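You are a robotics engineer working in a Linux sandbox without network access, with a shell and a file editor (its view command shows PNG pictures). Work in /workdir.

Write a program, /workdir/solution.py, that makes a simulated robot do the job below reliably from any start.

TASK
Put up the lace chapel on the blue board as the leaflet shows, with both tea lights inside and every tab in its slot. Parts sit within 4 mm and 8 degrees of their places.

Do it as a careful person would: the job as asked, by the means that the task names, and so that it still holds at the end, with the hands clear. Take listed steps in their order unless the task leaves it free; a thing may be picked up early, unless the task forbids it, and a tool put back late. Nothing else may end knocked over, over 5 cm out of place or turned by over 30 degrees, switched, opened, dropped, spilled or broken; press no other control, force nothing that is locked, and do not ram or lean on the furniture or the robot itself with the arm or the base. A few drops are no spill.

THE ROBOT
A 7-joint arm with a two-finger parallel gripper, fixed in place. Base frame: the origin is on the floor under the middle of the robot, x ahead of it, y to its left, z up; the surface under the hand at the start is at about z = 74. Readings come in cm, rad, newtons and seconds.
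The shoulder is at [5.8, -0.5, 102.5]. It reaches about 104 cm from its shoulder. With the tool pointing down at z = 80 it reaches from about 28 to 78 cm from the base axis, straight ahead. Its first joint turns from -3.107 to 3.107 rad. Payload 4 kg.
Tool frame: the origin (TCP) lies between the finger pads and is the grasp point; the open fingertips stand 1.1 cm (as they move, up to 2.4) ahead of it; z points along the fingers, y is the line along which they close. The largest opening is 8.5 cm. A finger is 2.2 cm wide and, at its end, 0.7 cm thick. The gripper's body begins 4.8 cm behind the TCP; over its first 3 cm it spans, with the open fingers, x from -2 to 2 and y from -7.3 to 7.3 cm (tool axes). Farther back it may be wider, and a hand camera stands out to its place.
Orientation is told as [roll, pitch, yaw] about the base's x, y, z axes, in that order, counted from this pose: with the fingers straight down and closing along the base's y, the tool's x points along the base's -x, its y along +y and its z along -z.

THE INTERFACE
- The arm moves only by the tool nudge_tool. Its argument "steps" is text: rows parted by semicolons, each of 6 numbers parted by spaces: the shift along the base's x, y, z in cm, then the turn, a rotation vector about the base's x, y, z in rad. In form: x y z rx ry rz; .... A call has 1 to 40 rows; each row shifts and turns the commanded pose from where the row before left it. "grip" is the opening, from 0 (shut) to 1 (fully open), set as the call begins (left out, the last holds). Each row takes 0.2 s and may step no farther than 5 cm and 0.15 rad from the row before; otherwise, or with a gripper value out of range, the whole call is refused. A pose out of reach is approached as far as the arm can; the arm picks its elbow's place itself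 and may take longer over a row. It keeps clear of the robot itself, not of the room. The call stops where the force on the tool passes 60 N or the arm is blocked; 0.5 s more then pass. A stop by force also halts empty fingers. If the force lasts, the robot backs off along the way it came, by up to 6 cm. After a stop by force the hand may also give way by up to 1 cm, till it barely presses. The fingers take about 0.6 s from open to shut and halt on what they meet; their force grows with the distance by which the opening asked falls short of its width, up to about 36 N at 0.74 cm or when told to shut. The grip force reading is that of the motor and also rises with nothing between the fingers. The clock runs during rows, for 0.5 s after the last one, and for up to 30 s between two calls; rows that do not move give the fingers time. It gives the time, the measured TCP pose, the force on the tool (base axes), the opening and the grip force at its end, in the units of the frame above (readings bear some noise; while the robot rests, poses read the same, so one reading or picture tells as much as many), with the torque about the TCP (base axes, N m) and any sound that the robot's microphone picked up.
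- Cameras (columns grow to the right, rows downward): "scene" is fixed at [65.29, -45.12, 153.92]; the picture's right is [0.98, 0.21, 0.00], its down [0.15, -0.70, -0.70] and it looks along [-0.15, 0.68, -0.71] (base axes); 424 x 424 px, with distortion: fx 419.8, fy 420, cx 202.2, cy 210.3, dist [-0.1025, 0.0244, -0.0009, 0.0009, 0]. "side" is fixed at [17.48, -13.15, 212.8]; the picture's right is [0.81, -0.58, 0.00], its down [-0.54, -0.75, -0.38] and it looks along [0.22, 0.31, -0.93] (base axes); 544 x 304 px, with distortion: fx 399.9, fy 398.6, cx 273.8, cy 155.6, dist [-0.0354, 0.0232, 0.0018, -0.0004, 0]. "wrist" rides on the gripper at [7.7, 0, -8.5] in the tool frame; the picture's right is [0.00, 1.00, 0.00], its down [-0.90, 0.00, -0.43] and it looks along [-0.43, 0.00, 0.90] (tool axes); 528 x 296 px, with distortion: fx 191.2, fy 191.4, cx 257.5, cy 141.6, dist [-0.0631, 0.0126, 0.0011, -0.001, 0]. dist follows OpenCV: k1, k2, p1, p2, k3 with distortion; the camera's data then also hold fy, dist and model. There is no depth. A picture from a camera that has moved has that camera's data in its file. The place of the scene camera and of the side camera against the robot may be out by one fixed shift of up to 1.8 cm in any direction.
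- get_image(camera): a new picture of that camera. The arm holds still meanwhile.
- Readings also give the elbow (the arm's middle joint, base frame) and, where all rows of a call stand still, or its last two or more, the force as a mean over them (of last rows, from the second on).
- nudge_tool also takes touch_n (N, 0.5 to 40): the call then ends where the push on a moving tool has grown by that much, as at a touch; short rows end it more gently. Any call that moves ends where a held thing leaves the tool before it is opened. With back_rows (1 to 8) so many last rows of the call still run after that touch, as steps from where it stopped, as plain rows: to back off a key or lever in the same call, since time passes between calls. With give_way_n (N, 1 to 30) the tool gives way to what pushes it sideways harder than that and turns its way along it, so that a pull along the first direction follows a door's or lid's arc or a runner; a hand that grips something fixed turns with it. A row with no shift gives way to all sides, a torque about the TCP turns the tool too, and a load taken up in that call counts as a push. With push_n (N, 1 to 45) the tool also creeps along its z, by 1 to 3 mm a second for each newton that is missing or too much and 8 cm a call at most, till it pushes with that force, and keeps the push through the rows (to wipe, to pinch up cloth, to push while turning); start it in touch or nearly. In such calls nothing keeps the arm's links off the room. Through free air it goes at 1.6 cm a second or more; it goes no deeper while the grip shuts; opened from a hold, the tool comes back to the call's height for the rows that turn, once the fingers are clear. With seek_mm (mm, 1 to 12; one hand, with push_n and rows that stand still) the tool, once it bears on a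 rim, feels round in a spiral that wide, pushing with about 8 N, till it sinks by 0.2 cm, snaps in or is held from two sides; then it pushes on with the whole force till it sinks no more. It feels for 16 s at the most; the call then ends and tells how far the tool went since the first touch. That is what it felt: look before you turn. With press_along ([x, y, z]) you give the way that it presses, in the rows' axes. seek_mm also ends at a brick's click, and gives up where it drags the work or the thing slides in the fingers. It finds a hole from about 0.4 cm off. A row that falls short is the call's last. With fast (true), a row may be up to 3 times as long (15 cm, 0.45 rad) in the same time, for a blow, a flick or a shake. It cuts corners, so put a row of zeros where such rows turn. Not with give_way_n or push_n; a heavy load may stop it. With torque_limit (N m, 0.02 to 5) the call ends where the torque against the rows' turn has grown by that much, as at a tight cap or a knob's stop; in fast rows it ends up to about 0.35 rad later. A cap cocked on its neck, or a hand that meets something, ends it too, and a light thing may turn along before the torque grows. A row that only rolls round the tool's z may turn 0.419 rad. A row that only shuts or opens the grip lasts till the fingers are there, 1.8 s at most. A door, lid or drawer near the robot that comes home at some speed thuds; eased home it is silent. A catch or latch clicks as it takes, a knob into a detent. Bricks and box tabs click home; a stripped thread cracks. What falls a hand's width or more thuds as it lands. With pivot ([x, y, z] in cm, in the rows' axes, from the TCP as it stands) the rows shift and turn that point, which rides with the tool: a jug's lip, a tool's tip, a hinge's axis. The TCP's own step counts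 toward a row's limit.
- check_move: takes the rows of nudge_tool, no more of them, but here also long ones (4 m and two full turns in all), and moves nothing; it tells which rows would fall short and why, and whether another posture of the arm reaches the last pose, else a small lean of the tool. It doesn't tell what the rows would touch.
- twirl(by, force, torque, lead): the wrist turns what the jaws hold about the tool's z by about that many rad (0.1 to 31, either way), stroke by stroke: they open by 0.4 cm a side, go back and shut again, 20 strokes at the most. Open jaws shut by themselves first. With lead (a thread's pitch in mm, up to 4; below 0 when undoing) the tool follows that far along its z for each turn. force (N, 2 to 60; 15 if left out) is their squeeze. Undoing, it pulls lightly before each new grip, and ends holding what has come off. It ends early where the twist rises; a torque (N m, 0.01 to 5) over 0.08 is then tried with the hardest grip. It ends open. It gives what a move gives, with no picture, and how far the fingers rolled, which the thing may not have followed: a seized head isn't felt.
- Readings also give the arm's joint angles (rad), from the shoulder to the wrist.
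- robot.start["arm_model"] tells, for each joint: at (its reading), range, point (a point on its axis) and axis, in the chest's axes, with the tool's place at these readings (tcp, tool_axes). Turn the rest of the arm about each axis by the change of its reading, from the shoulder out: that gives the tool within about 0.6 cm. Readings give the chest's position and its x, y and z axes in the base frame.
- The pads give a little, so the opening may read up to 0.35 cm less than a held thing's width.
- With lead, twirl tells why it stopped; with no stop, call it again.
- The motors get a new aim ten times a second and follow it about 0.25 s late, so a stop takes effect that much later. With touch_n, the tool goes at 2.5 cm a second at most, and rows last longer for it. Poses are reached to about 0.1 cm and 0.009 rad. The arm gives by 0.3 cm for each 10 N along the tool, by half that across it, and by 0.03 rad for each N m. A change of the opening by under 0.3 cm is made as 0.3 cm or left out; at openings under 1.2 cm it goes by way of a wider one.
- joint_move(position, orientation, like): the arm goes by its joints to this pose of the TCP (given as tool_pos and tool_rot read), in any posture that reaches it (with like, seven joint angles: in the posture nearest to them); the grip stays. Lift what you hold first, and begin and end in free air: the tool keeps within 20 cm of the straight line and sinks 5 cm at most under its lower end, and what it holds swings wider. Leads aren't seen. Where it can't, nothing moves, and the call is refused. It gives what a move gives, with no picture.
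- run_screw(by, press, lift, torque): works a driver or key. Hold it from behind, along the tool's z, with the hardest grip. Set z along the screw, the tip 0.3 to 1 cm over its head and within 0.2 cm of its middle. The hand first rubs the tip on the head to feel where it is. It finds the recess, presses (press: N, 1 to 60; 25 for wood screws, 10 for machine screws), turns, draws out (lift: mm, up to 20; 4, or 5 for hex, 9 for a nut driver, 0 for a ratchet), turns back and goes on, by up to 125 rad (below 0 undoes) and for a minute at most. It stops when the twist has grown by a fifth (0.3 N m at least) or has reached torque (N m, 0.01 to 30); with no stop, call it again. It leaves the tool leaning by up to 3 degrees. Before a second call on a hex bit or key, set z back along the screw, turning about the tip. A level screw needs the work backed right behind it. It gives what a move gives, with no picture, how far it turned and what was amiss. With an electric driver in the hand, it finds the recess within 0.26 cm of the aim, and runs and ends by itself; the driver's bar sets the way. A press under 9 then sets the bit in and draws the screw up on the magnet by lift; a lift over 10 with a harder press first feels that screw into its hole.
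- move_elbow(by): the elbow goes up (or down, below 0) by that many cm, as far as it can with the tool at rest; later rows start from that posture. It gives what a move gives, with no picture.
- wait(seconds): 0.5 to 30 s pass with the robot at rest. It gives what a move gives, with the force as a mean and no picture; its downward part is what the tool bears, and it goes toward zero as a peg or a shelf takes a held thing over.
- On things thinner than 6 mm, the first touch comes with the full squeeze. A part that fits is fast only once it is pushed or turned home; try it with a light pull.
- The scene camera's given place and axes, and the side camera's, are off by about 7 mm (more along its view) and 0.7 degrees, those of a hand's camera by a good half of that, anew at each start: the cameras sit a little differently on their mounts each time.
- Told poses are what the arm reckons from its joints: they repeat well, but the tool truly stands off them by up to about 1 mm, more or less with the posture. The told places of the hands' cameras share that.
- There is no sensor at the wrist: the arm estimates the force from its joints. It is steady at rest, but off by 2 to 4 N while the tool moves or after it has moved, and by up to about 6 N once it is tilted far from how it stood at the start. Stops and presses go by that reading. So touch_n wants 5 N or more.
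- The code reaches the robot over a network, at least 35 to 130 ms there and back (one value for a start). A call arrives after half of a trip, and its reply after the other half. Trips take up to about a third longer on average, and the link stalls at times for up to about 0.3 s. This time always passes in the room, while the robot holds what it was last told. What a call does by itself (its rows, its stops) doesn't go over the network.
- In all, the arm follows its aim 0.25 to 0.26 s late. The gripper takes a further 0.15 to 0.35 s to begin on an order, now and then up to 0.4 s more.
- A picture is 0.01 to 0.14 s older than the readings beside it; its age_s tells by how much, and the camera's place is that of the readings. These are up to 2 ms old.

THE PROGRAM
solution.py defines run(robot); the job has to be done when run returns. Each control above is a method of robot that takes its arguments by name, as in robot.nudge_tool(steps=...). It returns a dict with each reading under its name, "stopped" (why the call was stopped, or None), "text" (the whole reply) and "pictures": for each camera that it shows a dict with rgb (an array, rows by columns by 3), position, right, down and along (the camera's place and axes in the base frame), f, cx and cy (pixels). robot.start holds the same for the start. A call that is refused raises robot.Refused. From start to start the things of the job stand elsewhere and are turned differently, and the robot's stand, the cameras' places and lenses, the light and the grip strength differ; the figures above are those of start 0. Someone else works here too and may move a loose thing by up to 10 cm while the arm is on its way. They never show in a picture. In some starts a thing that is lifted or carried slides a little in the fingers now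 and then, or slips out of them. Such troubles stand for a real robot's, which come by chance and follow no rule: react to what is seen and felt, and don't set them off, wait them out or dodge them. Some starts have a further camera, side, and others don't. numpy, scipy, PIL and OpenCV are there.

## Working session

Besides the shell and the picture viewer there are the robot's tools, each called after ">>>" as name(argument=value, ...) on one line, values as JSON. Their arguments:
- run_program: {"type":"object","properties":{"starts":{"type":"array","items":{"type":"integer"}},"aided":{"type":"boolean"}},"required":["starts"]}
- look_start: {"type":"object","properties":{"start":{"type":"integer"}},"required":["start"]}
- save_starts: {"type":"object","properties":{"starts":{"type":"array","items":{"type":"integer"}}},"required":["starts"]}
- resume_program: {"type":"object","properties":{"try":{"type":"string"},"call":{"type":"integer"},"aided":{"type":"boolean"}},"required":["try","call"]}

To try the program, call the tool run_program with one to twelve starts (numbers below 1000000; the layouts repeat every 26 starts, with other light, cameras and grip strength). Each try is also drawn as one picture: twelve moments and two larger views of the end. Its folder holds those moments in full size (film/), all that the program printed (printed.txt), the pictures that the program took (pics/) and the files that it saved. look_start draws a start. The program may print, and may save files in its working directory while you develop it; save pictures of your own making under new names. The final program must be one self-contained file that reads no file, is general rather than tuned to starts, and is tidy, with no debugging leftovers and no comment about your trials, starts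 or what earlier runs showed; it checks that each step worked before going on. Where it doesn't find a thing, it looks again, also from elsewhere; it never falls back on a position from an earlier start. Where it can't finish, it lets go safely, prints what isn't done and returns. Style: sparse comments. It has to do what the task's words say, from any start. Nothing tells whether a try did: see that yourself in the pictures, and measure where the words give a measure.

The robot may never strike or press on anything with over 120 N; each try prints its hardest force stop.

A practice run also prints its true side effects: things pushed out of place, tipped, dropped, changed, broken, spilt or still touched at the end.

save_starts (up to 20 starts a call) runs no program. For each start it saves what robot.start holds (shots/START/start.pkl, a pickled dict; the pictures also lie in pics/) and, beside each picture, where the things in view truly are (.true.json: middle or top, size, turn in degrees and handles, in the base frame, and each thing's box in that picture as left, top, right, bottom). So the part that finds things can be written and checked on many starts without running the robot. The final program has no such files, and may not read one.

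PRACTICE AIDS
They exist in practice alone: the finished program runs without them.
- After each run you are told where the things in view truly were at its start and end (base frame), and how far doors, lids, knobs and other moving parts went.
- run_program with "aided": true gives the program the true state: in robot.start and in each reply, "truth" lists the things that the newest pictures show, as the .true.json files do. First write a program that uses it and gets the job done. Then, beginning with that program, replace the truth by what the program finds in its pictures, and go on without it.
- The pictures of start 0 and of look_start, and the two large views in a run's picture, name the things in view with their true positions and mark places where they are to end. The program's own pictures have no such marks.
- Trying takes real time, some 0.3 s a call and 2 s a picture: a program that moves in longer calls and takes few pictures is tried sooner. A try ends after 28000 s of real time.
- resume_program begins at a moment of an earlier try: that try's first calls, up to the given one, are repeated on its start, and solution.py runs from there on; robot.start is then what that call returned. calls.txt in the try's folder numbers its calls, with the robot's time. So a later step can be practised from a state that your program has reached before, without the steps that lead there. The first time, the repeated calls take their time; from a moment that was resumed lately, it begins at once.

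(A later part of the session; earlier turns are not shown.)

```bash
cd /workdir && cat src/40_job.py
```

```text
# ---------------------------------------------------------------- choosing grasps

# A tool pose in a part's frame, the widths shut and open, and how far the hand comes and goes along its fingers.
Grip = namedtuple('Grip', 'pose width opening run')


def jaw(kind):
    """A part's width between the pads, and the opening that goes round it."""
    return {'tea light': (3.55, 5.2), 'spire': (1.45, 3.2)}.get(kind, (THICK, 1.3))


def symmetries(kind):
    count = {'tea light': 16, 'spire': 4}.get(kind, 2)
    return np.array([turn(2 * PI * i / count * Z) for i in range(count)])


@lru_cache(None)
def grasps(kind):
    """Tool poses in a part's frame, and a cost for each."""
    poses, costs = [], []
    for lean in np.radians([*np.arange(-45, 46, 7.5), -3.5, 3.5]):
        dip = 1.1 * abs(np.sin(lean))
        if kind == 'tea light':
            tips = [(-np.sin(lean), 0.55 + dip, 0, 0)]
        elif kind == 'spire':
            tips = [(-0.8 * np.sin(lean), 6.9 + 0.4 * dip, yaw, 0) for yaw in np.arange(0.5, 4) * PI / 8]
        elif kind == 'roof':
            tips = [(-np.sin(lean), 5.05 + dip, 0, 0)]
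        else:
            offsets = {'long wall': (0, 1.5, 3), 'fence': (0, 0.8, 1.6), 'fir': (0, 0.5, 1)}.get(kind, (0, 1))
            tips = [(x - 1.3 * np.sin(lean), max(HEIGHT[kind] - depth, TAB + 0.45 + dip), 0,
                     0.6 * abs(x) + 1.5 * (3.9 - depth))
                    for x in {sign * x for x in offsets for sign in (1, -1)} for depth in (3.9, 3.2, 2.5, 1.8)]
        for x, z, yaw, cost in tips:
            G = turn(yaw * Z) @ shift([x, 0, z]) @ turn(lean * Y) @ DOWN @ shift(-tip_length(jaw(kind)[0]) * Z)
            inside = carry(inv(G), cloud(kind))
            if (inside[:, 2] > -3.5 - np.clip(abs(inside[:, 0]) - 2.5, 0, 4)).all():
                poses.append(G)
                costs.append(cost + 2 * abs(lean) + 2 * lean ** 2)
    return np.array(poses), np.array(costs)


def crowding(room):
    return 2 * np.maximum(0, 1.2 - room) ** 2 + 60 * np.maximum(0, 0.4 - room)


class Access:
    """What it costs to have the hand at one place in each grasp, depending on which neighbours stand there."""

    def __init__(self, spot, fixed, changing):
        self.poses = spot.pose @ symmetries(spot.kind)[:, None] @ grasps(spot.kind)[0]
        self.shape, poses = self.poses.shape[:2], self.poses.reshape(-1, 4, 4)
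        corners = np.array([(10.2, 0, -9, 1), (8.5, 0, -14.4, 1), (-6.5, 0, -8.4, 1)])
        self.base = (20 * np.maximum(0, np.maximum(strain(poses), strain(raised(poses, 5))))
                     + 0.3 * np.maximum(0, strain(raised(poses, 15))) + awkwardness(poses)
                     + 10 * np.maximum(0, TABLE + DECK + 1.5 - (poses[:, 2] @ corners.T).min(1)))
        usable = self.base < self.base.min() + 40

        def room(thing):
            points = carry(thing.pose, cloud(thing.kind))
            points = points[norm((points - spot.pose[:3, 3])[:, :2], axis=1) < 25]
            if thing.kind == 'spire':
                points = np.concatenate([points - d * Z for d in range(0, 9)])
            distances = np.zeros(len(poses))
            distances[usable] = clearance(poses[usable], jaw(spot.kind)[1], points)
            return distances - (thing.kind == 'leaflet')

        self.room = np.min([room(thing) for thing in fixed if thing is not spot.root], 0)
        self.rooms = {thing: room(thing) for thing in changing if thing is not spot}
        self.costs = lru_cache(None)(self.costs)

    def costs(self, present):
        room = np.min([self.room] + [self.rooms[thing] for thing in present if thing in self.rooms], 0)
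        return (self.base + crowding(room)).reshape(self.shape)


def plan(parts, seats, fixed):
    """The next transfer in the easiest order for a step: the part, the grip, its seat and its turn there."""
    picks = {part: Access(part, fixed, parts) for part in parts}
    puts = {seat: Access(seat, fixed + parts, seats) for seat in seats}

    @lru_cache(None)
    def best(left, filled):
        options = []
        for part, seat in product(parts, seats):
            if part in left and seat not in filled and part.kind == seat.kind:
                pick, put = picks[part].costs(left), puts[seat].costs(filled)
                total = pick.min(0) + put.min(0) + grasps(part.kind)[1]
                g = total.argmin()
                first, second = symmetries(part.kind)[[pick[:, g].argmin(), put[:, g].argmin()]]
                grip = Grip(first @ grasps(part.kind)[0][g], *jaw(part.kind), 0)
                neighbours = sum(norm(other.pose[:3, 3] - part.pose[:3, 3]) < 4 for other in [*left, *fixed]
                                 if other.kind in PANELS) - 1
                options.append((total[g] + 2 * (neighbours > 1) + best(left - {part}, filled | {seat})[0],
                                part, grip, seat, second @ first.T))
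        return min(options, key=lambda option: option[0], default=(0,))

    trace('plan cost %.1f' % best(frozenset(parts), frozenset())[0])
    return best(frozenset(parts), frozenset())[1:]


def pinches(frame, width, cost):
    """Grips across a panel's edges, closing along a frame's x, from every side and to several depths."""
    middle = (tip_length(width) - 1.1) * Z
    for angle, depth in product(np.radians(np.arange(0, 360, 15)), (0.2, 0.55, 1.1)):
        R = turn(angle * X) @ turn(PI / 2 * Z) @ DOWN
        normal = R[1, :3].round(6) * (1 if R[1, 2] > 0 else -1)
        corner = 1.1 * np.array([np.sign(normal[0]), 0, 1])
        yield frame @ R @ shift(-middle - corner * max(0, 1 - depth / (normal @ corner))), cost + 0.6 / depth


@lru_cache(None)
def rescue_grasps(kind):
    """Sets of (width, opening, tool poses, costs) for a part in any attitude."""
    width, opening = jaw(kind)
    tip, usual = shift(tip_length(width) * Z), list(zip(*grasps(kind)))
    sets = {(width, opening): usual}
    if kind in PANELS:
        half, height = np.array(PANELS[kind]), HEIGHT[kind]
        for side, lean, z, depth in product((1, -1), (0.78, 1), np.arange(2.6, height - 0.8), (1.2, 2)):
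            x = np.interp(z + 0.5, half[:, 1], half[:, 0]) - depth
            usual.append((shift([side * x, 0, z]) @ turn(side * lean * Y) @ DOWN @ inv(tip), 9 - 1.5 * depth))
        for size, spot in PINCHES[kind]:
            frame = shift([spot, 0, height / 2]) @ turn(PI / 2 * Y) if kind == 'long wall' else shift(spot * Z)
            sets.setdefault((size, size + 1.4), []).extend(
                (G @ spin, cost) for G, cost in pinches(frame, size, 8 + 0.4 * norm(frame[:3, 3] - height / 2 * Z))
                for spin in symmetries(kind) if clearance(G @ spin, size + 1.4, cloud(kind))[0] > 0.3)
    else:
        usual += [(G @ tip @ turn(lean * Y) @ inv(tip) @ shift(-0.6 * Z), cost + 3)
                  for G, cost in usual for lean in (-0.2, 0.2) if G[2, 2] > -0.8]
        if kind == 'tea light':
            usual += [(shift(1.8 * Z) @ DOWN @ G, cost) for G, cost in usual]
    return [(*widths, *map(np.array, zip(*options))) for widths, options in sets.items()]


def effort(poses, width, opening, things):
    """What it costs to take or leave a part at each of these poses, coming and going along the fingers."""
    stages = [poses @ shift(-d * Z) for d in (0, 2.5, 5)]
    stages += [raised(stages[-1], 5), raised(poses, 3)]
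    tilt = np.arccos(np.clip(-poses[:, 2, 2], -1, 1))
    costs = (20 * np.max([strain(stage).clip(0) for stage in stages], 0) + awkwardness(poses)
             + 2 * tilt ** 2 + 100 * (tilt > 1.25))
    usable = costs < 30
    points = clouds([thing for thing in things if thing.kind not in PLATES])
    points = points[norm(points - poses[0, :3, 3], axis=1) < 12 + 2.5 * (points[:, 2] - TABLE)]
    room = np.min([clearance(stage[usable], opening, points) for stage in stages]
                  + [clearance(poses[usable], width, points)], 0)
    plates = [thing for thing in things if thing.kind in PLATES]
    floor = np.min([headroom(poses[usable], size, plates) for size in (width, opening)], 0)
    costs[usable] += crowding(room) - 300 * floor.clip(None, 0)
    return np.where(usable, costs, 1000)


def plan_rescue(part, rests, things, shunned):
    """The first transfer in the easiest chain that takes a part to a seat of its own, by way of other resting poses.
    Each rest is (place, the part's pose there, what it costs to end there); the shunned tool poses have been tried."""
    turns, grips, blocks, own = symmetries(part.kind), [], [], []
    for width, opening, poses, costs in rescue_grasps(part.kind):
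        grips += [Grip(G, width, opening, 5) for G in poses]
        own += list(costs)
        tools = [(T @ turns[:, None] @ poses) for T in [part.pose] + [place.pose @ U for place, U, _ in rests]]
        blocks.append([effort(T.reshape(-1, 4, 4), width, opening, things).reshape(len(turns), -1) for T in tools])
        blocks[-1][0] += sum(6 * (norm(tools[0] - T, axis=(2, 3)) < 1.2) for T in shunned)
    table = np.concatenate(blocks, -1)
    start, there = table[0].min(0) + own, table[1:].min(1)
    values = np.array([value for _, _, value in rests], float)
    for _ in range(2):
        values = np.minimum(values, 8 + (there + own + (there + values[:, None]).min(0)).min(1))
    total = start + there + values[:, None]
    r, g = np.unravel_index(total.argmin(), total.shape)
    trace('RESCUE cost %.1f = pick %.1f (own %.1f) put %.1f then %.1f' % (total[r, g], start[g], own[g], there[r, g], values[r]), 'width', grips[g].width, 'at', grips[g].pose[:3, 3].round(1), 'dir', grips[g].pose[:3, 2].round(2), 'to', rests[r][0].root.kind)
    first, second = turns[table[0, :, g].argmin()], turns[table[r + 1, :, g].argmin()]
    return total[r, g], grips[g]._replace(pose=first @ grips[g].pose), rests[r][0], rests[r][1] @ second @ first.T


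# ---------------------------------------------------------------- the job

WANTED = [('board', 1, 0.55), ('narrow rack', 1, 0.6), ('wide rack', 1, 0.6), ('roof', 1, 0.55), ('spire', 1, 0.62),
          ('tea light', 2, 0.72)]
OVERVIEWS = [[(70, 30, 30), (20, 30, 30), (-30, 30, 30), (-45, 38, 50), (-10, 38, 50), (25, 38, 50), (60, 38, 50)],
             [(85, 30, 40), (45, 50, 55), (45, 25, 26), (5, 50, 55), (-5, 25, 26), (-30, 50, 55), (-65, 30, 40)]]


def offsets(grip):
    """Where else to try a slot, along and across it, the likeliest first."""
    doubt = np.array((0.06, 0.06) if not grip.run else (0.15, 0.05) if grip.width == THICK else (0.05, 0.2))
    grid = 0.09 * np.array(list(product(range(-6, 7), repeat=2)))
    odds = norm(grid / doubt, axis=1)
    return [(0, 0)] + [grid[i] for i in np.argsort(odds, kind='stable')[1:] if odds[i] < 3.1]


def overview(azimuth, tilt, radius=42):
    return (shift(SHOULDER) @ turn(np.radians(azimuth) * Z) @ shift([radius, 0, 26]) @ turn(-np.radians(tilt) * Y)
            @ turn(PI * Z) @ DOWN @ shift(-CAMERA))


def viewpoints(point, obstacles, count, distance=26):
    """Tool poses that show a point from directions as unlike each other as the arm and the room allow."""
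    azimuth = np.arctan2(point[1], point[0] - SHOULDER[0])
    ways = np.concatenate([circle(np.sin(a), np.cos(a), 12) for a in np.radians([3, 25, 40, 52])])
    hands = np.array([turn(azimuth * Z) @ turn(-tilt * Y) @ turn((PI + spin) * Z) @ DOWN @ shift(-CAMERA)
                      for spin in (0, 0.8, -0.8, 1.6, -1.6) for tilt in (0, 0.35, 0.7, -0.3)])
    poses = (np.array([shift(point + distance * way) for way in ways])[:, None] @ hands).reshape(-1, 4, 4)
    x, y, z = (inv(poses @ LENS) @ np.r_[point, 1])[:, :3].T
    poses = poses[(abs(x) < 0.9 * z) & (abs(y + 0.3 * z) < 0.22 * z) & (strain(poses) < -0.5)]
    poses = poses[clearance(poses, 5.2, obstacles) > 3]
    if not len(poses):
        return []
    eyes, chosen = (poses @ LENS)[:, :3, 3], [0]
    while len(chosen) < count:
        chosen.append(norm(eyes[:, None] - eyes[chosen], axis=-1).min(1).round(1).argmax())
    return [poses[i] for i in [0] + sorted(set(chosen) - {0}, key=lambda i: joints(poses[i])[0][5])]


class Job:
    def __init__(self, robot):
        self.arm = Arm(robot)
        self.things = []
        self.board = self.area = None
        self.held = self.hold = self.grip = None

    def occupant(self, seat):
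        return next((thing for thing in self.things if thing.base is seat), None)

    def empty_slots(self, plate):
        return [seat for seat in plate.seats if seat.kind in PANELS and not self.occupant(seat)]

    def free_seats(self, kind):
        return [seat for plate in self.things for seat in plate.seats if seat.kind == kind and not self.occupant(seat)]

    def room_along(self, path, points):
        room = min(clearance(path, 5.2, points).min(), headroom(np.array(path), 5.2, []).min())
        if self.held:
            body = cloud(self.held.kind)
            low, high = body.min(0) - 2.5 * Z, body.max(0)
            for T in path:
                local = carry(inv(T @ self.hold), points)
                room = min(room, norm(local - np.clip(local, low, high), axis=1).min(),
                           carry(T @ self.hold, body)[:, 2].min() - TABLE)
        return room

    def go_over(self, goal, above=0, opening=None):
        """Rises, and crosses to a pose over the goal; gives the way down from there."""
        points, start, routes = clouds(self.things), self.arm.aim, []
        for top in np.arange(max(goal[2, 3] + above, TABLE + 18), max(goal[2, 3] + above + 1, TABLE + 50), 2):
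            up, down = column(start, top), column(goal, top)[::-1]
            across = [up[-1]] + swing(up[-1], down[0], self.arm.angles[4:]) + [down[0]]
            routes.append((self.room_along(across, points), up[1:-1] + across, down))
            if routes[-1][0] > 2.5:
                break
        room, path, down = max(routes, key=lambda route: route[0])
        trace('go over z %.1f room %.1f strain %.1f' % (down[0][2, 3], room, strain(np.array(path + down)).max()))
        self.arm.follow(path)
        self.arm.lift_elbow()
        if opening is not None and abs(opening - self.arm.opening) > 0.2:
            self.arm.grip(opening)
        return down

    def descend(self, down, height):
        """Follows a way down to a height over its end."""
        end = column(down[-1], down[-1][2, 3] + height)[-1]
        self.arm.follow([T for T in down if end[2, 3] + 0.5 < T[2, 3] < self.arm.aim[2, 3]] + [end])

    def survey(self):
        arm, views, calibrated = self.arm, [], False
        for stations in OVERVIEWS:
            views += self.look_round(stations)
            missing = self.identify(views)
            if self.board and not calibrated:
                calibrated = any(self.calibrate() for _ in range(3))
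                for view in views:
                    view.pose = view.told @ arm.mount
                missing = self.identify(views, [self.board] * calibrated)
            if calibrated and not missing:
                break
        else:
            raise Trouble('not found: ' + ', '.join(missing or ["the board's slots"]))
< truncated lines 280-377 >
...ng))]
            others = [refine([view], kind, T, slots, focus) for T in guesses]
            trace('   others', [(xyt(f.pose).tolist(), np.round(f[1:], 2).tolist()) for f in others])
            fit = max([fit] + [other for other in others if other.support > 2.5 and other.count > fit.count + 3],
                      key=lambda option: option.count * option.share)
        if fit.share < 0.5 or fit.count < 10 or fit.support < support - 0.01:
            return False
        thing.local = inv(thing.base.pose) @ fit.pose if thing.base else fit.pose
        return True

    def locate(self, thing):
        """Finds a thing from where the hand is, or else from elsewhere."""
        if self.sight(thing, self.arm.look()):
            return
        here, points = self.arm.aim, clouds(self.things)
        stations = [here @ shift(side * 9 * Y) for side in (1, -1)] + viewpoints(thing.pose[:3, 3], points, 5, 38)
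        for station in stations:
            if strain(station) < 0 and self.room_along([station], points) > 2.5:
                trace('ELSEWHERE')
                self.go_over(station)
                if self.sight(thing, self.arm.look(), support=2.5):
                    return
        thing.astray = thing.kind not in PLATES
        raise Trouble(f'the {thing.kind} is not to be seen')

    def reach(self, thing, local, above, opening=None):
        """Brings the hand over a pose that rides on a thing, which may be moved meanwhile; gives the way down."""
        for _ in range(4):
            goal = thing.pose @ local
            hover = self.go_over(goal, above, opening)[0]
            self.locate(thing)
            if norm(gap(goal, thing.pose @ local)[:3]) < 1.5:
                if norm(gap(hover, self.arm.aim)[:3]) > 1:
                    hover = self.go_over(thing.pose @ local, above)[0]
                return column(thing.pose @ local, hover[2, 3])[::-1]
            trace('MOVED', thing.kind, gap(goal, thing.pose @ local).round(2))
            if not self.held:
                break
        raise Trouble(f'the {thing.kind} was moved')

    def pick(self, part, grip):
        arm, root = self.arm, part.root if part.kind in PANELS else part
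        down = self.reach(root, inv(root.pose) @ part.pose @ grip.pose, 9, grip.opening)
        hover = HEIGHT[part.kind] - grip.pose[2, 3] + 3.8
        self.descend(down, hover)
        seen = self.sight(root, arm.look(), (inv(root.pose) @ part.pose)[:3, 3])
        goal = part.pose @ grip.pose
        if norm(gap(goal, down[-1])[:3]) > 1:
            raise Trouble(f'the {root.kind} was moved')
        self.seize(part, grip, column(goal, goal[2, 3] + hover)[::-1])

    def seize(self, part, grip, way):
        """Shuts the fingers on a part at the end of the way, and lifts it."""
        arm = self.arm
        arm.follow(way[:1])
        part.astray = True
        blocked = arm.follow(way[1:], touch=8) and norm(gap(way[-1], arm.pose)[:3]) > 0.3
        if not blocked:
            arm.grip(0)
        trace('gripped', arm.opening, gap(way[-1], arm.pose).round(3), arm.force, 'q', arm.angles)
        if abs(arm.opening - grip.width) > 0.12 + 0.08 * grip.width:
            arm.grip(grip.opening)
            arm.follow(way[:1], pace=1.5)
            raise Trouble(f'the fingers did not get the {part.kind}')
        if part.kind in ('roof', 'spire') and not grip.run:
            self.sight(part, arm.look())
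        slack = gap(np.eye(4), inv(arm.pose) @ part.pose @ grip.pose)
        self.hold = moved(np.eye(4), slack * (1 if part.kind == 'spire' else [1, 0, 1, 0, 1, 0])) @ inv(grip.pose)
        self.held, self.grip, arm.load_width = part, grip, grip.width
        self.things.remove(part)
        arm.follow([raised(arm.aim, 2.5)], pace=0.6, free=False)
        hook(self)

    def lower(self, goal, point, free, beyond):
        """Lowers the held part till it bears, with care from `free` over the goal on; gives the height that is left."""
        arm = self.arm
        if arm.follow([raised(goal, free)], pace=0.3, touch=5):
            arm.follow([raised(arm.aim, 0.4)])
        return arm.press(goal, point, beyond)

    def insert(self, seat, twist):
        """Puts the held panel's tab into a slot, feeling round for it if need be."""
        arm, plate = self.arm, seat.base

        def tool(along=0.0, across=0.0, height=0.0):
            return seat.pose @ shift([along, across, height]) @ twist @ inv(self.hold)

        foot, spots = (self.hold @ inv(twist))[:3, 3], offsets(self.grip)
        aside = 0.35 + abs(np.array(spots)[:, 1]).max()
        self.descend(self.reach(plate, inv(plate.pose) @ tool(0, 0, TAB), 5), 4)
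        self.sight(plate, arm.look(), seat.local[:3, 3])
        arm.follow([tool(0, 0, TAB + 4)])
        left = self.lower(tool(), foot, TAB + 0.45, 0.35)
        trace('TRY', seat.kind, 0, 0, 'left %.2f' % left)
        for i, (along, across) in enumerate(spots):
            if left < 0.7:
                break
            if i % 6 == 0:
                # The deck beside the slot tells how far the panel has slid in the fingers.
                arm.follow([raised(arm.aim, TAB + 0.7)], pace=0.5, free=False)
                self.sight(plate, arm.look(), seat.local[:3, 3])
                arm.follow([tool(0, aside, left + TAB + 0.4)])
                slid = arm.press(tool(0, aside, TAB), foot, 1.0)
                trace('SLID %.2f' % slid)
                self.hold = inv(tool(0, 0, slid)) @ seat.pose @ twist
            arm.follow([raised(arm.aim, tool(0, 0, TAB + 0.3)[2, 3] - arm.aim[2, 3])], pace=0.5, free=False)
            arm.follow([tool(along, across, TAB + 0.45)], free=False)
            left = arm.press(tool(along, across), foot)
            trace('TRY', seat.kind, round(along, 2), round(across, 2), 'left %.2f' % left)
        if left >= 0.7:
            raise Trouble(f'the {seat.kind} does not go into its slot')

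    def set_down(self, place, twist):
        arm, plate = self.arm, place.base
        if plate:
            self.descend(self.reach(plate, place.local @ twist @ inv(self.hold), 6), 3)
            self.sight(plate, arm.look(), place.local[:3, 3])
        else:
            self.descend(self.go_over(place.pose @ twist @ inv(self.hold), 6), 3)
        goal = place.pose @ twist @ inv(self.hold)
        arm.follow([raised(goal, 3)])
        left = self.lower(goal, self.hold[:3, 3], 0.7, 1.5)
        trace('SET', place.kind, 'left %.2f' % left)

    def let_go(self, pose):
        """Opens the fingers and draws them clear; the part is taken to be at this pose."""
        arm, part, grip = self.arm, self.held, self.grip
        part.base, part.local, self.held, arm.load_width = None, pose, None, 0
        self.things.append(part)
        arm.follow([raised(arm.aim, max(0, arm.pose[2, 3] - arm.aim[2, 3]))], free=False)
        arm.grip(grip.opening)
        clear = arm.aim @ shift(-grip.run * Z)
        arm.follow(column(clear, clear[2, 3] + 6 - grip.run), pace=1.5)

    def put(self, place, twist):
        """Takes the held part to a place; it counts as seated there once that has been felt or seen."""
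        part = self.held
        (self.insert if place.kind in PANELS else self.set_down)(place, twist)
        self.let_go(place.pose @ twist)
        if part.kind not in PANELS:
            view = self.arm.look()
            self.sight(self.board, view, place.local[:3, 3])
            if not self.sight(part, view):
                return
        part.astray = bool(self.grip.run) or not self.settle(part)

    def settle(self, part):
        """Notes the seat that a part is in, if any; tells whether it stands as the usual grasps expect it."""
        kind, T = part.kind, part.pose
        for seat in self.free_seats(kind):
            local = inv(seat.pose) @ T
            twist = min(symmetries(kind), key=lambda U: norm(gap(U, local)[3:]))
            error = gap(twist, local) * [1, 1, 1, 1, 1, kind != 'tea light']
            if norm(error[:3]) < 2: trace('CHECK', kind, error[:3].round(2), np.degrees(error[3:]).round(1))
            if norm(error[:3]) < 0.3 and norm(error[3:]) < (0.05 if kind in PANELS else 0.09):
                part.base, part.local = seat, twist if kind in PANELS else local
                return True
        if kind in PANELS or T[2, 2] < 0.95 or abs(T[2, 3] - TABLE) > 0.3:
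            return False
        part.local = flat(*T[:2, 3], np.arctan2(T[1, 0], T[0, 0]), TABLE)
        return True

    def search_for(self, part):
        """Finds a part anew, however it may lie."""
        kind, middle, views = part.kind, cloud(part.kind).mean(0), []
        part.base, part.local = None, part.pose
        others = [thing for thing in self.things if thing is not part]
        start = centre = carry(part.pose, middle)
        for stations in OVERVIEWS * 2:
            views = views[-8:] + self.look_at(centre, 8)
            self.update(others, views, centre)
            hints = [part.pose] + [raised(seat.pose, h) for seat in self.free_seats(kind) for h in (0, 0.9)]
            score, T = find_fallen(views, kind, others, centre, 18, hints) if views else (0, None)
            trace('FOUND %.2f' % score, repr((kind, T.round(3).tolist())))
            if score < 0.95:
                T, views = find_fallen(self.look_round(stations), kind, others, start, 50)[1], []
            else:
                part.local = grounded(kind, T)
                if norm((carry(T, middle) - centre)[:2]) < 6:
                    return
            centre = carry(T, middle)
        raise Trouble(f'the {kind} is not to be found')

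    def update(self, things, views, centre):
        """Follows the things round a point, which a falling part may have jogged."""
        for thing in things:
            if not thing.base and thing.kind in (*PLATES, 'roof', 'spire') and norm(thing.pose[:3, 3] - centre) < 25:
                for view in views:
                    view.hide([body for other in things if other.kind in HEIGHT and other is not thing
                               for body in other.bodies])
                fit = refine(views, thing.kind, thing.pose, self.empty_slots(thing), prior=0.3)
                if fit.share > 0.4:
                    thing.local = fit.pose

    def bare_spot(self):
        """The roomiest place on the table that is in easy reach."""
        grid = np.array([(x, y, TABLE) for x in range(0, 90, 2) for y in range(-80, 80, 2)])
        room = np.minimum(KDTree(clouds(self.things)[:, :2]).query(grid[:, :2])[0], self.margin(grid))
        ease = room.clip(None, 9) - 0.15 * abs(norm((grid - SHOULDER)[:, :2], axis=1) - 50)
        return Thing('table', shift(grid[ease.argmax()]))

    def margin(self, points):
        """How far points lie within the stretch of table on which the things of the job stood."""
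        return -(points[:, :2] @ self.area[:, :2].T + self.area[:, 2]).max(1)

    def rests(self, kind):
        seats, spot = self.free_seats(kind), self.bare_spot()
        rests = [(seat, np.eye(4), 0 if seat.base is self.board else 2) for seat in seats]
        if kind == 'long wall':
            rests += [(seat, shift(5.2 * Z) @ turn(side * PI / 2 * Y) @ shift(-HEIGHT[kind] / 2 * Z), np.inf)
                      for seat in seats for side in (1, -1)]
        if kind in PANELS:
            lying = [(shift(THICK / 2 * Z) @ turn(PI / 2 * X) @ shift(-HEIGHT[kind] / 2 * Z), np.inf)]
        else:
            lying = [(np.eye(4), 2)] + [(shift(1.8 * Z) @ turn(PI / 2 * Y), np.inf)] * (kind == 'tea light')
        return rests + [(spot, turn(yaw * Z) @ U, value) for U, value in lying for yaw in np.arange(8) * PI / 4]

    def rescue(self, part, shunned, limit):
        """Takes a stray part one transfer nearer to a seat, unless that costs more than the limit."""
        self.search_for(part)
        part.astray = not self.settle(part)
        if not part.astray:
            return True
        save(self)
        others = [thing for thing in self.things if thing is not part]
        cost, grip, place, twist = plan_rescue(part, self.rests(part.kind), others, shunned)
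        if cost > limit:
            return False
        shunned.append(part.pose @ grip.pose)
        goal = part.pose @ grip.pose
        way = [goal @ shift(-grip.run * Z), goal]
        self.descend(self.go_over(way[0], 3, grip.opening), 0)
        self.seize(part, grip, way)
        snap(self.arm, 'lifted')
        self.put(place, twist)
        return True

    def give_up_load(self, trouble):
        """Empties the hand after a mishap: a part that is still held goes back to where it was taken."""
        arm, part = self.arm, self.held
        if not isinstance(trouble, Dropped):
            with suppress(Trouble):
                goal = part.pose @ inv(self.hold)
                self.descend(self.go_over(goal, 6), 4)
                self.lower(goal, self.hold[:3, 3], TAB + 0.45, 0.35)
        T = arm.pose @ self.hold
        self.let_go(raised(T, min(0, TABLE + DECK - carry(T, hull(part.kind))[:, 2].min())))

    def transfer(self, parts):
        kinds = {part.kind for part in parts}
        seats = [seat for seat in self.board.seats if seat.kind in kinds and not self.occupant(seat)]
        part, grip, seat, twist = plan(parts, seats, [thing for thing in self.things if thing not in parts])
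        trace('==', part.kind, xyt(part.pose), 'to', xyt(seat.local), 'grasp', grip.pose[:3, 3].round(1), 'lean %.0f' % np.degrees(np.arccos(min(1, -grip.pose[2, 2]))))
        self.pick(part, grip)
        self.put(seat, twist)

    def complete(self, kinds):
        """Does one step of the leaflet."""
        shunned, mishaps = [], 0
        for _ in range(30):
            strays = [thing for thing in self.things if thing.astray]
            ready = [thing for thing in self.things
                     if thing.kind in kinds and thing.root is not self.board and not thing.astray]
            if not strays and not ready:
                return
            save(self)
            try:
                if not any(self.rescue(part, shunned, 50 if ready else 120) for part in strays):
                    if not ready:
                        raise Trouble(f'the hand cannot get at the {strays[0].kind}')
                    self.transfer(ready)
            except Trouble as trouble:
                trace('TROUBLE', trouble, xyt(self.arm.pose), self.arm.pose[2, 3])
                if self.held:
                    self.give_up_load(trouble)
                mishaps += 1
                if mishaps == 8:
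                    raise
        raise Trouble('a part does not stay in its place')

    def build(self):
        for kinds in STEPS:
            self.complete(kinds)

    def finish(self):
        self.arm.follow(column(self.arm.aim, TABLE + 34))
        snap(self.arm, 'end')


def run(robot):
    job = Job(robot)
    try:
        job.survey()
        job.build()
    except Trouble as trouble:
        print('Stopped:', trouble)
    job.finish()
```

```bash
cd /workdir && sed -n 278,380p src/40_job.py; cat src/30_arm.py src/85_debug.py src/90_wrap.py x/rescue.py mk.py
```

```text
        else:
            raise Trouble('not found: ' + ', '.join(missing or ["the board's slots"]))
        for rack in [thing for thing in self.things if thing.seats and thing is not self.board]:
            self.inspect(rack, views)
        self.mark_area()

    def mark_area(self):
        near = [thing for thing in self.things
                if thing.kind != 'leaflet' or norm(thing.pose[:3, 3] - self.board.pose[:3, 3]) < 40]
        self.area = ConvexHull(clouds(near)[:, :2]).equations

    def look_round(self, stations):
        views = []
        self.arm.follow(column(self.arm.aim, TABLE + 38), opening=0)
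        for station in stations:
            with suppress(self.arm.robot.Refused):
                self.arm.unwind(overview(*station))
                views.append(self.arm.look())
        return views

    def look_at(self, point, count, distance=26):
        views = []
        for station in viewpoints(point, clouds(self.things), count, distance):
            with suppress(Trouble):
                self.go_over(station)
                views.append(self.arm.look())
        return views

    def identify(self, views, known=()):
        """Finds everything in the views; gives the kinds that are missing."""
        self.things = [*known] + [Thing('leaflet', T) for score, T in detect(views, 'leaflet', (45, 0), 90, 4)
                                  if score > 0.38 and unit(T[:2, 3]) @ T[:2, 1] > 0.4]
        missing = []
        for kind, count, least in WANTED[len(known):]:
            found = detect(views, kind, (40, 0), 85, count + 4)
            trace(kind, [(round(score, 2), xyt(T).tolist()) for score, T in found if self.vacant(T[:3, 3])][:count + 1])
            found = [T for score, T in found if score > least and self.vacant(T[:3, 3]) and norm(T[:2, 3]) < 105]
            missing += [kind] * (len(found) < count)
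            self.things += [Thing(kind, refine(views, kind, T).pose) for T in found[:count]]
        self.board = next((thing for thing in self.things if thing.kind == 'board'), None)
        self.things += [Thing(seat.kind, np.eye(4), seat) for rack in self.things if rack is not self.board
                        for seat in rack.seats]
        trace([(t.kind, xyt(t.pose).tolist()) for t in self.things if not t.base])
        return missing

    def inspect(self, rack, views):
        """Settles a rack's place, and which end is which, from close by."""
        near = self.look_at(rack.pose[:3, 3] + 4 * Z, 4, 32)
        for view in near:
            view.hide([carry(thing.pose, hull(thing.kind)) for thing in self.things if thing.kind in ('roof', 'spire')])
        score, T = detect(near or views, rack.kind, rack.pose[:2, 3], 12)[0]
        fit = refine(near or views, rack.kind, T)
        trace('inspect', rack.kind, round(score, 2), xyt(inv(rack.pose) @ T), xyt(fit.pose), np.round(fit[1:], 2))
        rack.local = fit.pose

    def vacant(self, point, but=None):
        for thing in self.things:
            if thing is not but and not thing.base:
                local, body = carry(inv(thing.pose), point)[:2], cloud(thing.kind)[:, :2]
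                if (local > body.min(0) - 1).all() and (local < body.max(0) + 1).all():
                    return False
        return True

    def calibrate(self):
        """Measures the camera's mount against the board; tells whether that worked."""
        views, board, points = [], self.board, clouds(self.things)
        stations = [(0, 24, 0), (0, 11, -2.1), (0, 11, -1), (-7, 16, -0.5), (0, 11, 0), (7, 16, 0.5), (0, 11, 1),
                    (0, 11, 2.1)]
        for x, height, spin in stations:
            spot = carry(board.pose, [x, 0, height])
            T = shift(spot) @ turn((np.arctan2(spot[1], spot[0] - SHOULDER[0]) + PI + spin) * Z) @ DOWN
            T = next((U for U in column(T, TABLE + 36) if clearance(U, 1.3, points)[0] > 2.5), None)
            if T is not None:
                path = swing(self.arm.aim, T, self.arm.angles[4:]) + [T]
                self.arm.follow(path if clearance(path, 1.3, points).min() > 2.5 else self.go_over(T))
                self.arm.lift_elbow()
                views.append(self.arm.look())
        T = detect(views, 'board', board.pose[:2, 3], 12)[0][1]
        fits = [calibrate(views, U, self.empty_slots(board)) for U in T @ symmetries('board')]
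        share, mount, board.local = max(fits, key=lambda fit: fit[0])
        trace('mount', gap(np.eye(4), mount).round(4), xyt(board.pose), 'shares', [round(float(f[0]), 2) for f in fits], len(views))
        if share > 0.55:
            self.arm.mount = mount
        return share > 0.55

    def sight(self, thing, view, focus=None, support=0):
        """Updates a thing's pose from a view, also if it has been moved; tells whether it was seen."""
        kind, slots, old = thing.kind, self.empty_slots(thing), thing.pose
        screens = [carry(other.pose, hull(other.kind)) for other in self.things if other is not thing
                   and other.kind in (HEIGHT if kind in PLATES else ('roof', 'spire'))]
        if self.held:
            body = hull(self.held.kind)
            screens.append(carry(self.arm.pose @ self.hold, np.r_[body, body - 1.5 * Z]))
        view.hide(screens)
        fit = refine([view], kind, old, slots, focus, (0.35, 0.25), 0.3)
        trace('sight', kind, 'n %d support %.1f share %.2f' % fit[1:], xyt(fit.pose), 'moved', xyt(inv(old) @ fit.pose))
        if fit.share < 0.65 or fit.count < 10:
            guesses = [old] + [min(T @ symmetries(kind), key=lambda U: norm(gap(old, U)[3:]))
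                               for score, T in detect([view], kind, old[:2, 3], 12, 3, old[2, 3])
                               if score > 0.2 and (kind in PLATES or thing.base or self.vacant(T[:3, 3], thing))]
            others = [refine([view], kind, T, slots, focus) for T in guesses]
            trace('   others', [(xyt(f.pose).tolist(), np.round(f[1:], 2).tolist()) for f in others])
            fit = max([fit] + [other for other in others if other.support > 2.5 and other.count > fit.count + 3],


# ---------------------------------------------------------------- moving

class Arm:
    def __init__(self, robot):
        self.robot, self.mount, self.load_width = robot, np.eye(4), 0
        self.take(robot.start)
        self.aim = self.pose

    def take(self, reply):
        self.pose = shift(reply['tool_pos']) @ turn(Rotation.from_euler('xyz', reply['tool_rot']).as_rotvec()) @ DOWN
        self.force, self.opening = np.array(reply['force'], float), reply['grip_width']
        self.angles = np.array(reply['joint angles'])

    def look(self):
        return View(self.robot.get_image(camera='wrist')['pictures']['wrist'], self.opening, self.mount)

    def unwind(self, T):
        """Goes to a pose by the joints, so that the elbow ends up."""
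        orientation = Rotation.from_matrix((T @ DOWN)[:3, :3]).as_euler('xyz')
        self.take(self.robot.joint_move(position=T[:3, 3].tolist(), orientation=orientation.tolist(),
                                        like=np.insert(joints(T)[0], 2, 0).tolist()))
        self.aim = self.pose

    def lift_elbow(self):
        if abs(self.angles[2]) > 0.5:
            self.take(self.robot.move_elbow(by=30))
            self.aim = self.pose

    def follow(self, path, pace=4.5, opening=None, touch=None, free=True):
        """Moves through the poses, by at most `pace` a row; tells whether a touch ended the move."""
        rows = []
        for A, B in zip([self.aim] + path, path):
            step = gap(A, B)
            count = max(1, int(np.ceil(max(norm(step[:3]) / pace, norm(step[3:]) / 0.14))))
            rows += [step / count] * count
        options = {} if opening is None else {'grip': opening / 8.5}
        if touch:
            options['touch_n'] = touch
        for chunk in np.array_split(rows, (len(rows) + 39) // 40):
            reply = self.robot.nudge_tool(steps='; '.join(' '.join(f'{v:.5f}' for v in row) for row in chunk), **options)
            self.take(reply)
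            reason = reply['stopped'] or ('out of reach' in reply['text'] and 'a pose was out of reach')
            if self.load_width and self.opening < 0.4 * self.load_width:
                reason = 'the part left the tool'
            if reason:
                self.aim = self.pose
                if 'as was asked' in reason:
                    return True
                raise (Dropped if 'left the tool' in reason else Trouble)(reason.split(';')[0])
        error = gap(path[-1], self.pose)
        self.aim = moved(path[-1], error * (0 if not free else 1 if norm(error[:3]) > 0.5 else 0.2))
        return False

    def grip(self, opening):
        self.follow([self.aim] * 3, opening=opening, free=False)

    def steer(self, goal, point):
        """The aim that brings a point of the tool over its place at `goal`, allowing for the arm's present error."""
        error = carry(self.aim, point) - carry(self.pose, point)
        return shift(np.clip(error, -0.12, 0.12) * [0.8, 0.8, 0]) @ goal

    def press(self, goal, point, beyond=0.35):
        """Sinks in small steps till something bears the tool; gives the height that is left over the goal."""
        rest, height = self.force[2], self.aim[2, 3] - goal[2, 3]
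        while height > -beyond:
            height -= 0.2
            self.follow([self.steer(raised(goal, height), point)], free=False)
            lag, push = self.pose[2, 3] - self.aim[2, 3], self.force[2] - rest
            trace('   h %.2f lag %.2f push %.1f err' % (height, lag, push), np.round(carry(self.pose, point) - carry(goal, point), 2)[:2])
            if push > 8 or (push > 3 and lag > 0.2) or lag > 0.35:
                break
        return self.pose[2, 3] - goal[2, 3]


def xyt(T): return np.r_[T[:2, 3], np.degrees(np.arctan2(T[1, 0], T[0, 0]))].round(2)
STATE = dict(n=0, t=0, log=None)
np.set_printoptions(suppress=True, linewidth=200)
def trace(*a):
    if STATE['log']: print('%4d %6.1f' % (STATE['n'], STATE['t']), *a, file=STATE['log'], flush=True)
    elif STATE.get('echo'): print(*a)
def snap(arm, tag):
    arm.robot.get_image(camera='scene' if tag == 'scene' else 'wrist'); trace('snap', tag)
def hook(job): pass
def save(job):
    import pickle
    if not STATE['log']: return
    th = job.things
    rec = [(t.kind, t.local.tolist(), t.base and (th.index(t.root), t.root.seats.index(t.base))) for t in th]
    STATE.setdefault('saved', {})[STATE['n']] = dict(things=rec, mount=job.arm.mount.tolist(), aim=job.arm.aim.tolist(), area=job.area.tolist(), astray=[t.astray for t in th])
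    pickle.dump(STATE['saved'], open('states.pkl', 'wb'))
def restore(job, d):
    job.things = th = [Thing(k, np.array(l)) for k, l, b in d['things']]
    for t, (k, l, b) in zip(th, d['things']):
        if b: t.base = th[b[0]].seats[b[1]]
        if k == 'board': job.board = t
    job.mark_area(); job.area = np.array(d.get('area', job.area))
    for t, a in zip(th, d.get('astray', [])): t.astray = a
    job.arm.mount, job.arm.aim = np.array(d['mount']), np.array(d['aim'])
class Spy:
    def __init__(s, r): s.r = r; s.start = r.start; s.Refused = r.Refused; s.calls = []
    def __getattr__(s, name):
        def f(**k):
            out = getattr(s.r, name)(**k); STATE['n'] += 1; STATE['t'] = out.get('time_s', STATE['t'])
            s.calls.append((STATE['n'], name, k, {a: b for a, b in out.items() if a != 'pictures'}))
            odd = {a: b for a, b in out.items() if 'sound' in a or 'reach' in a or (a == 'stopped' and b)}
            if odd: trace('!!', odd)
            return out
        return f
_run = run
def run(robot):
    import pickle
    STATE['log'] = open('log.txt', 'w'); spy = Spy(robot)
    try: _run(spy)
    finally: pickle.dump(spy.calls, open('calls.pkl', 'wb'))
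_H=dict(done=set(),rng=None,p=0.45)
def hook(job):
    arm=job.arm; part=job.held
    if _H['rng'] is None: _H['rng']=np.random.default_rng(int(abs(job.board.pose[0,3])*1000))
    rng=_H['rng']
    if part in _H['done']: return
    _H['done'].add(part)
    if rng.random()>_H['p']: return
    mid=rng.random()<0.35
    h=rng.uniform(0.5,5) if part.kind=='tea light' else rng.uniform(4,13)
    if mid and part.kind!='tea light':
        T=shift((job.board.pose[:3,3]-arm.aim[:3,3])*[1,1,0]*rng.uniform(.25,.6))@arm.aim; job.go_over(T,1)
    else:
        arm.follow(column(arm.aim,arm.aim[2,3]+h)); arm.follow([shift([*rng.normal(0,0.2,2),0])@arm.aim])
    trace('FORCED',part.kind,(arm.pose@job.hold)[:3,3].round(1))
    arm.load_width=0; arm.grip(job.grip.opening); raise Dropped('forced')
def _build(job):
    for kinds in STEPS:
        try: job.complete(kinds)
        except Trouble as t:
            trace('GAVE UP',t)
            for p in job.things: p.astray=False
Job.build=_build
import sys,glob,pickle
s=''.join(open(f).read() for f in sorted(glob.glob('src/*.py')))
a=[x for x in sys.argv[1:] if not x.endswith('.py')]
if a:
    st=pickle.load(open(f'runs/{a[0]}/states.pkl','rb')); n=int(a[1])
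    s+=f"\nSTATE['n']={n}\nJob.survey=lambda job: restore(job,{st[n]!r})\n"
for x in sys.argv[1:]:
    if x.endswith('.py'): s+=open(x).read()
compile(s,'s','exec'); open('solution.py','w').write(s)
```

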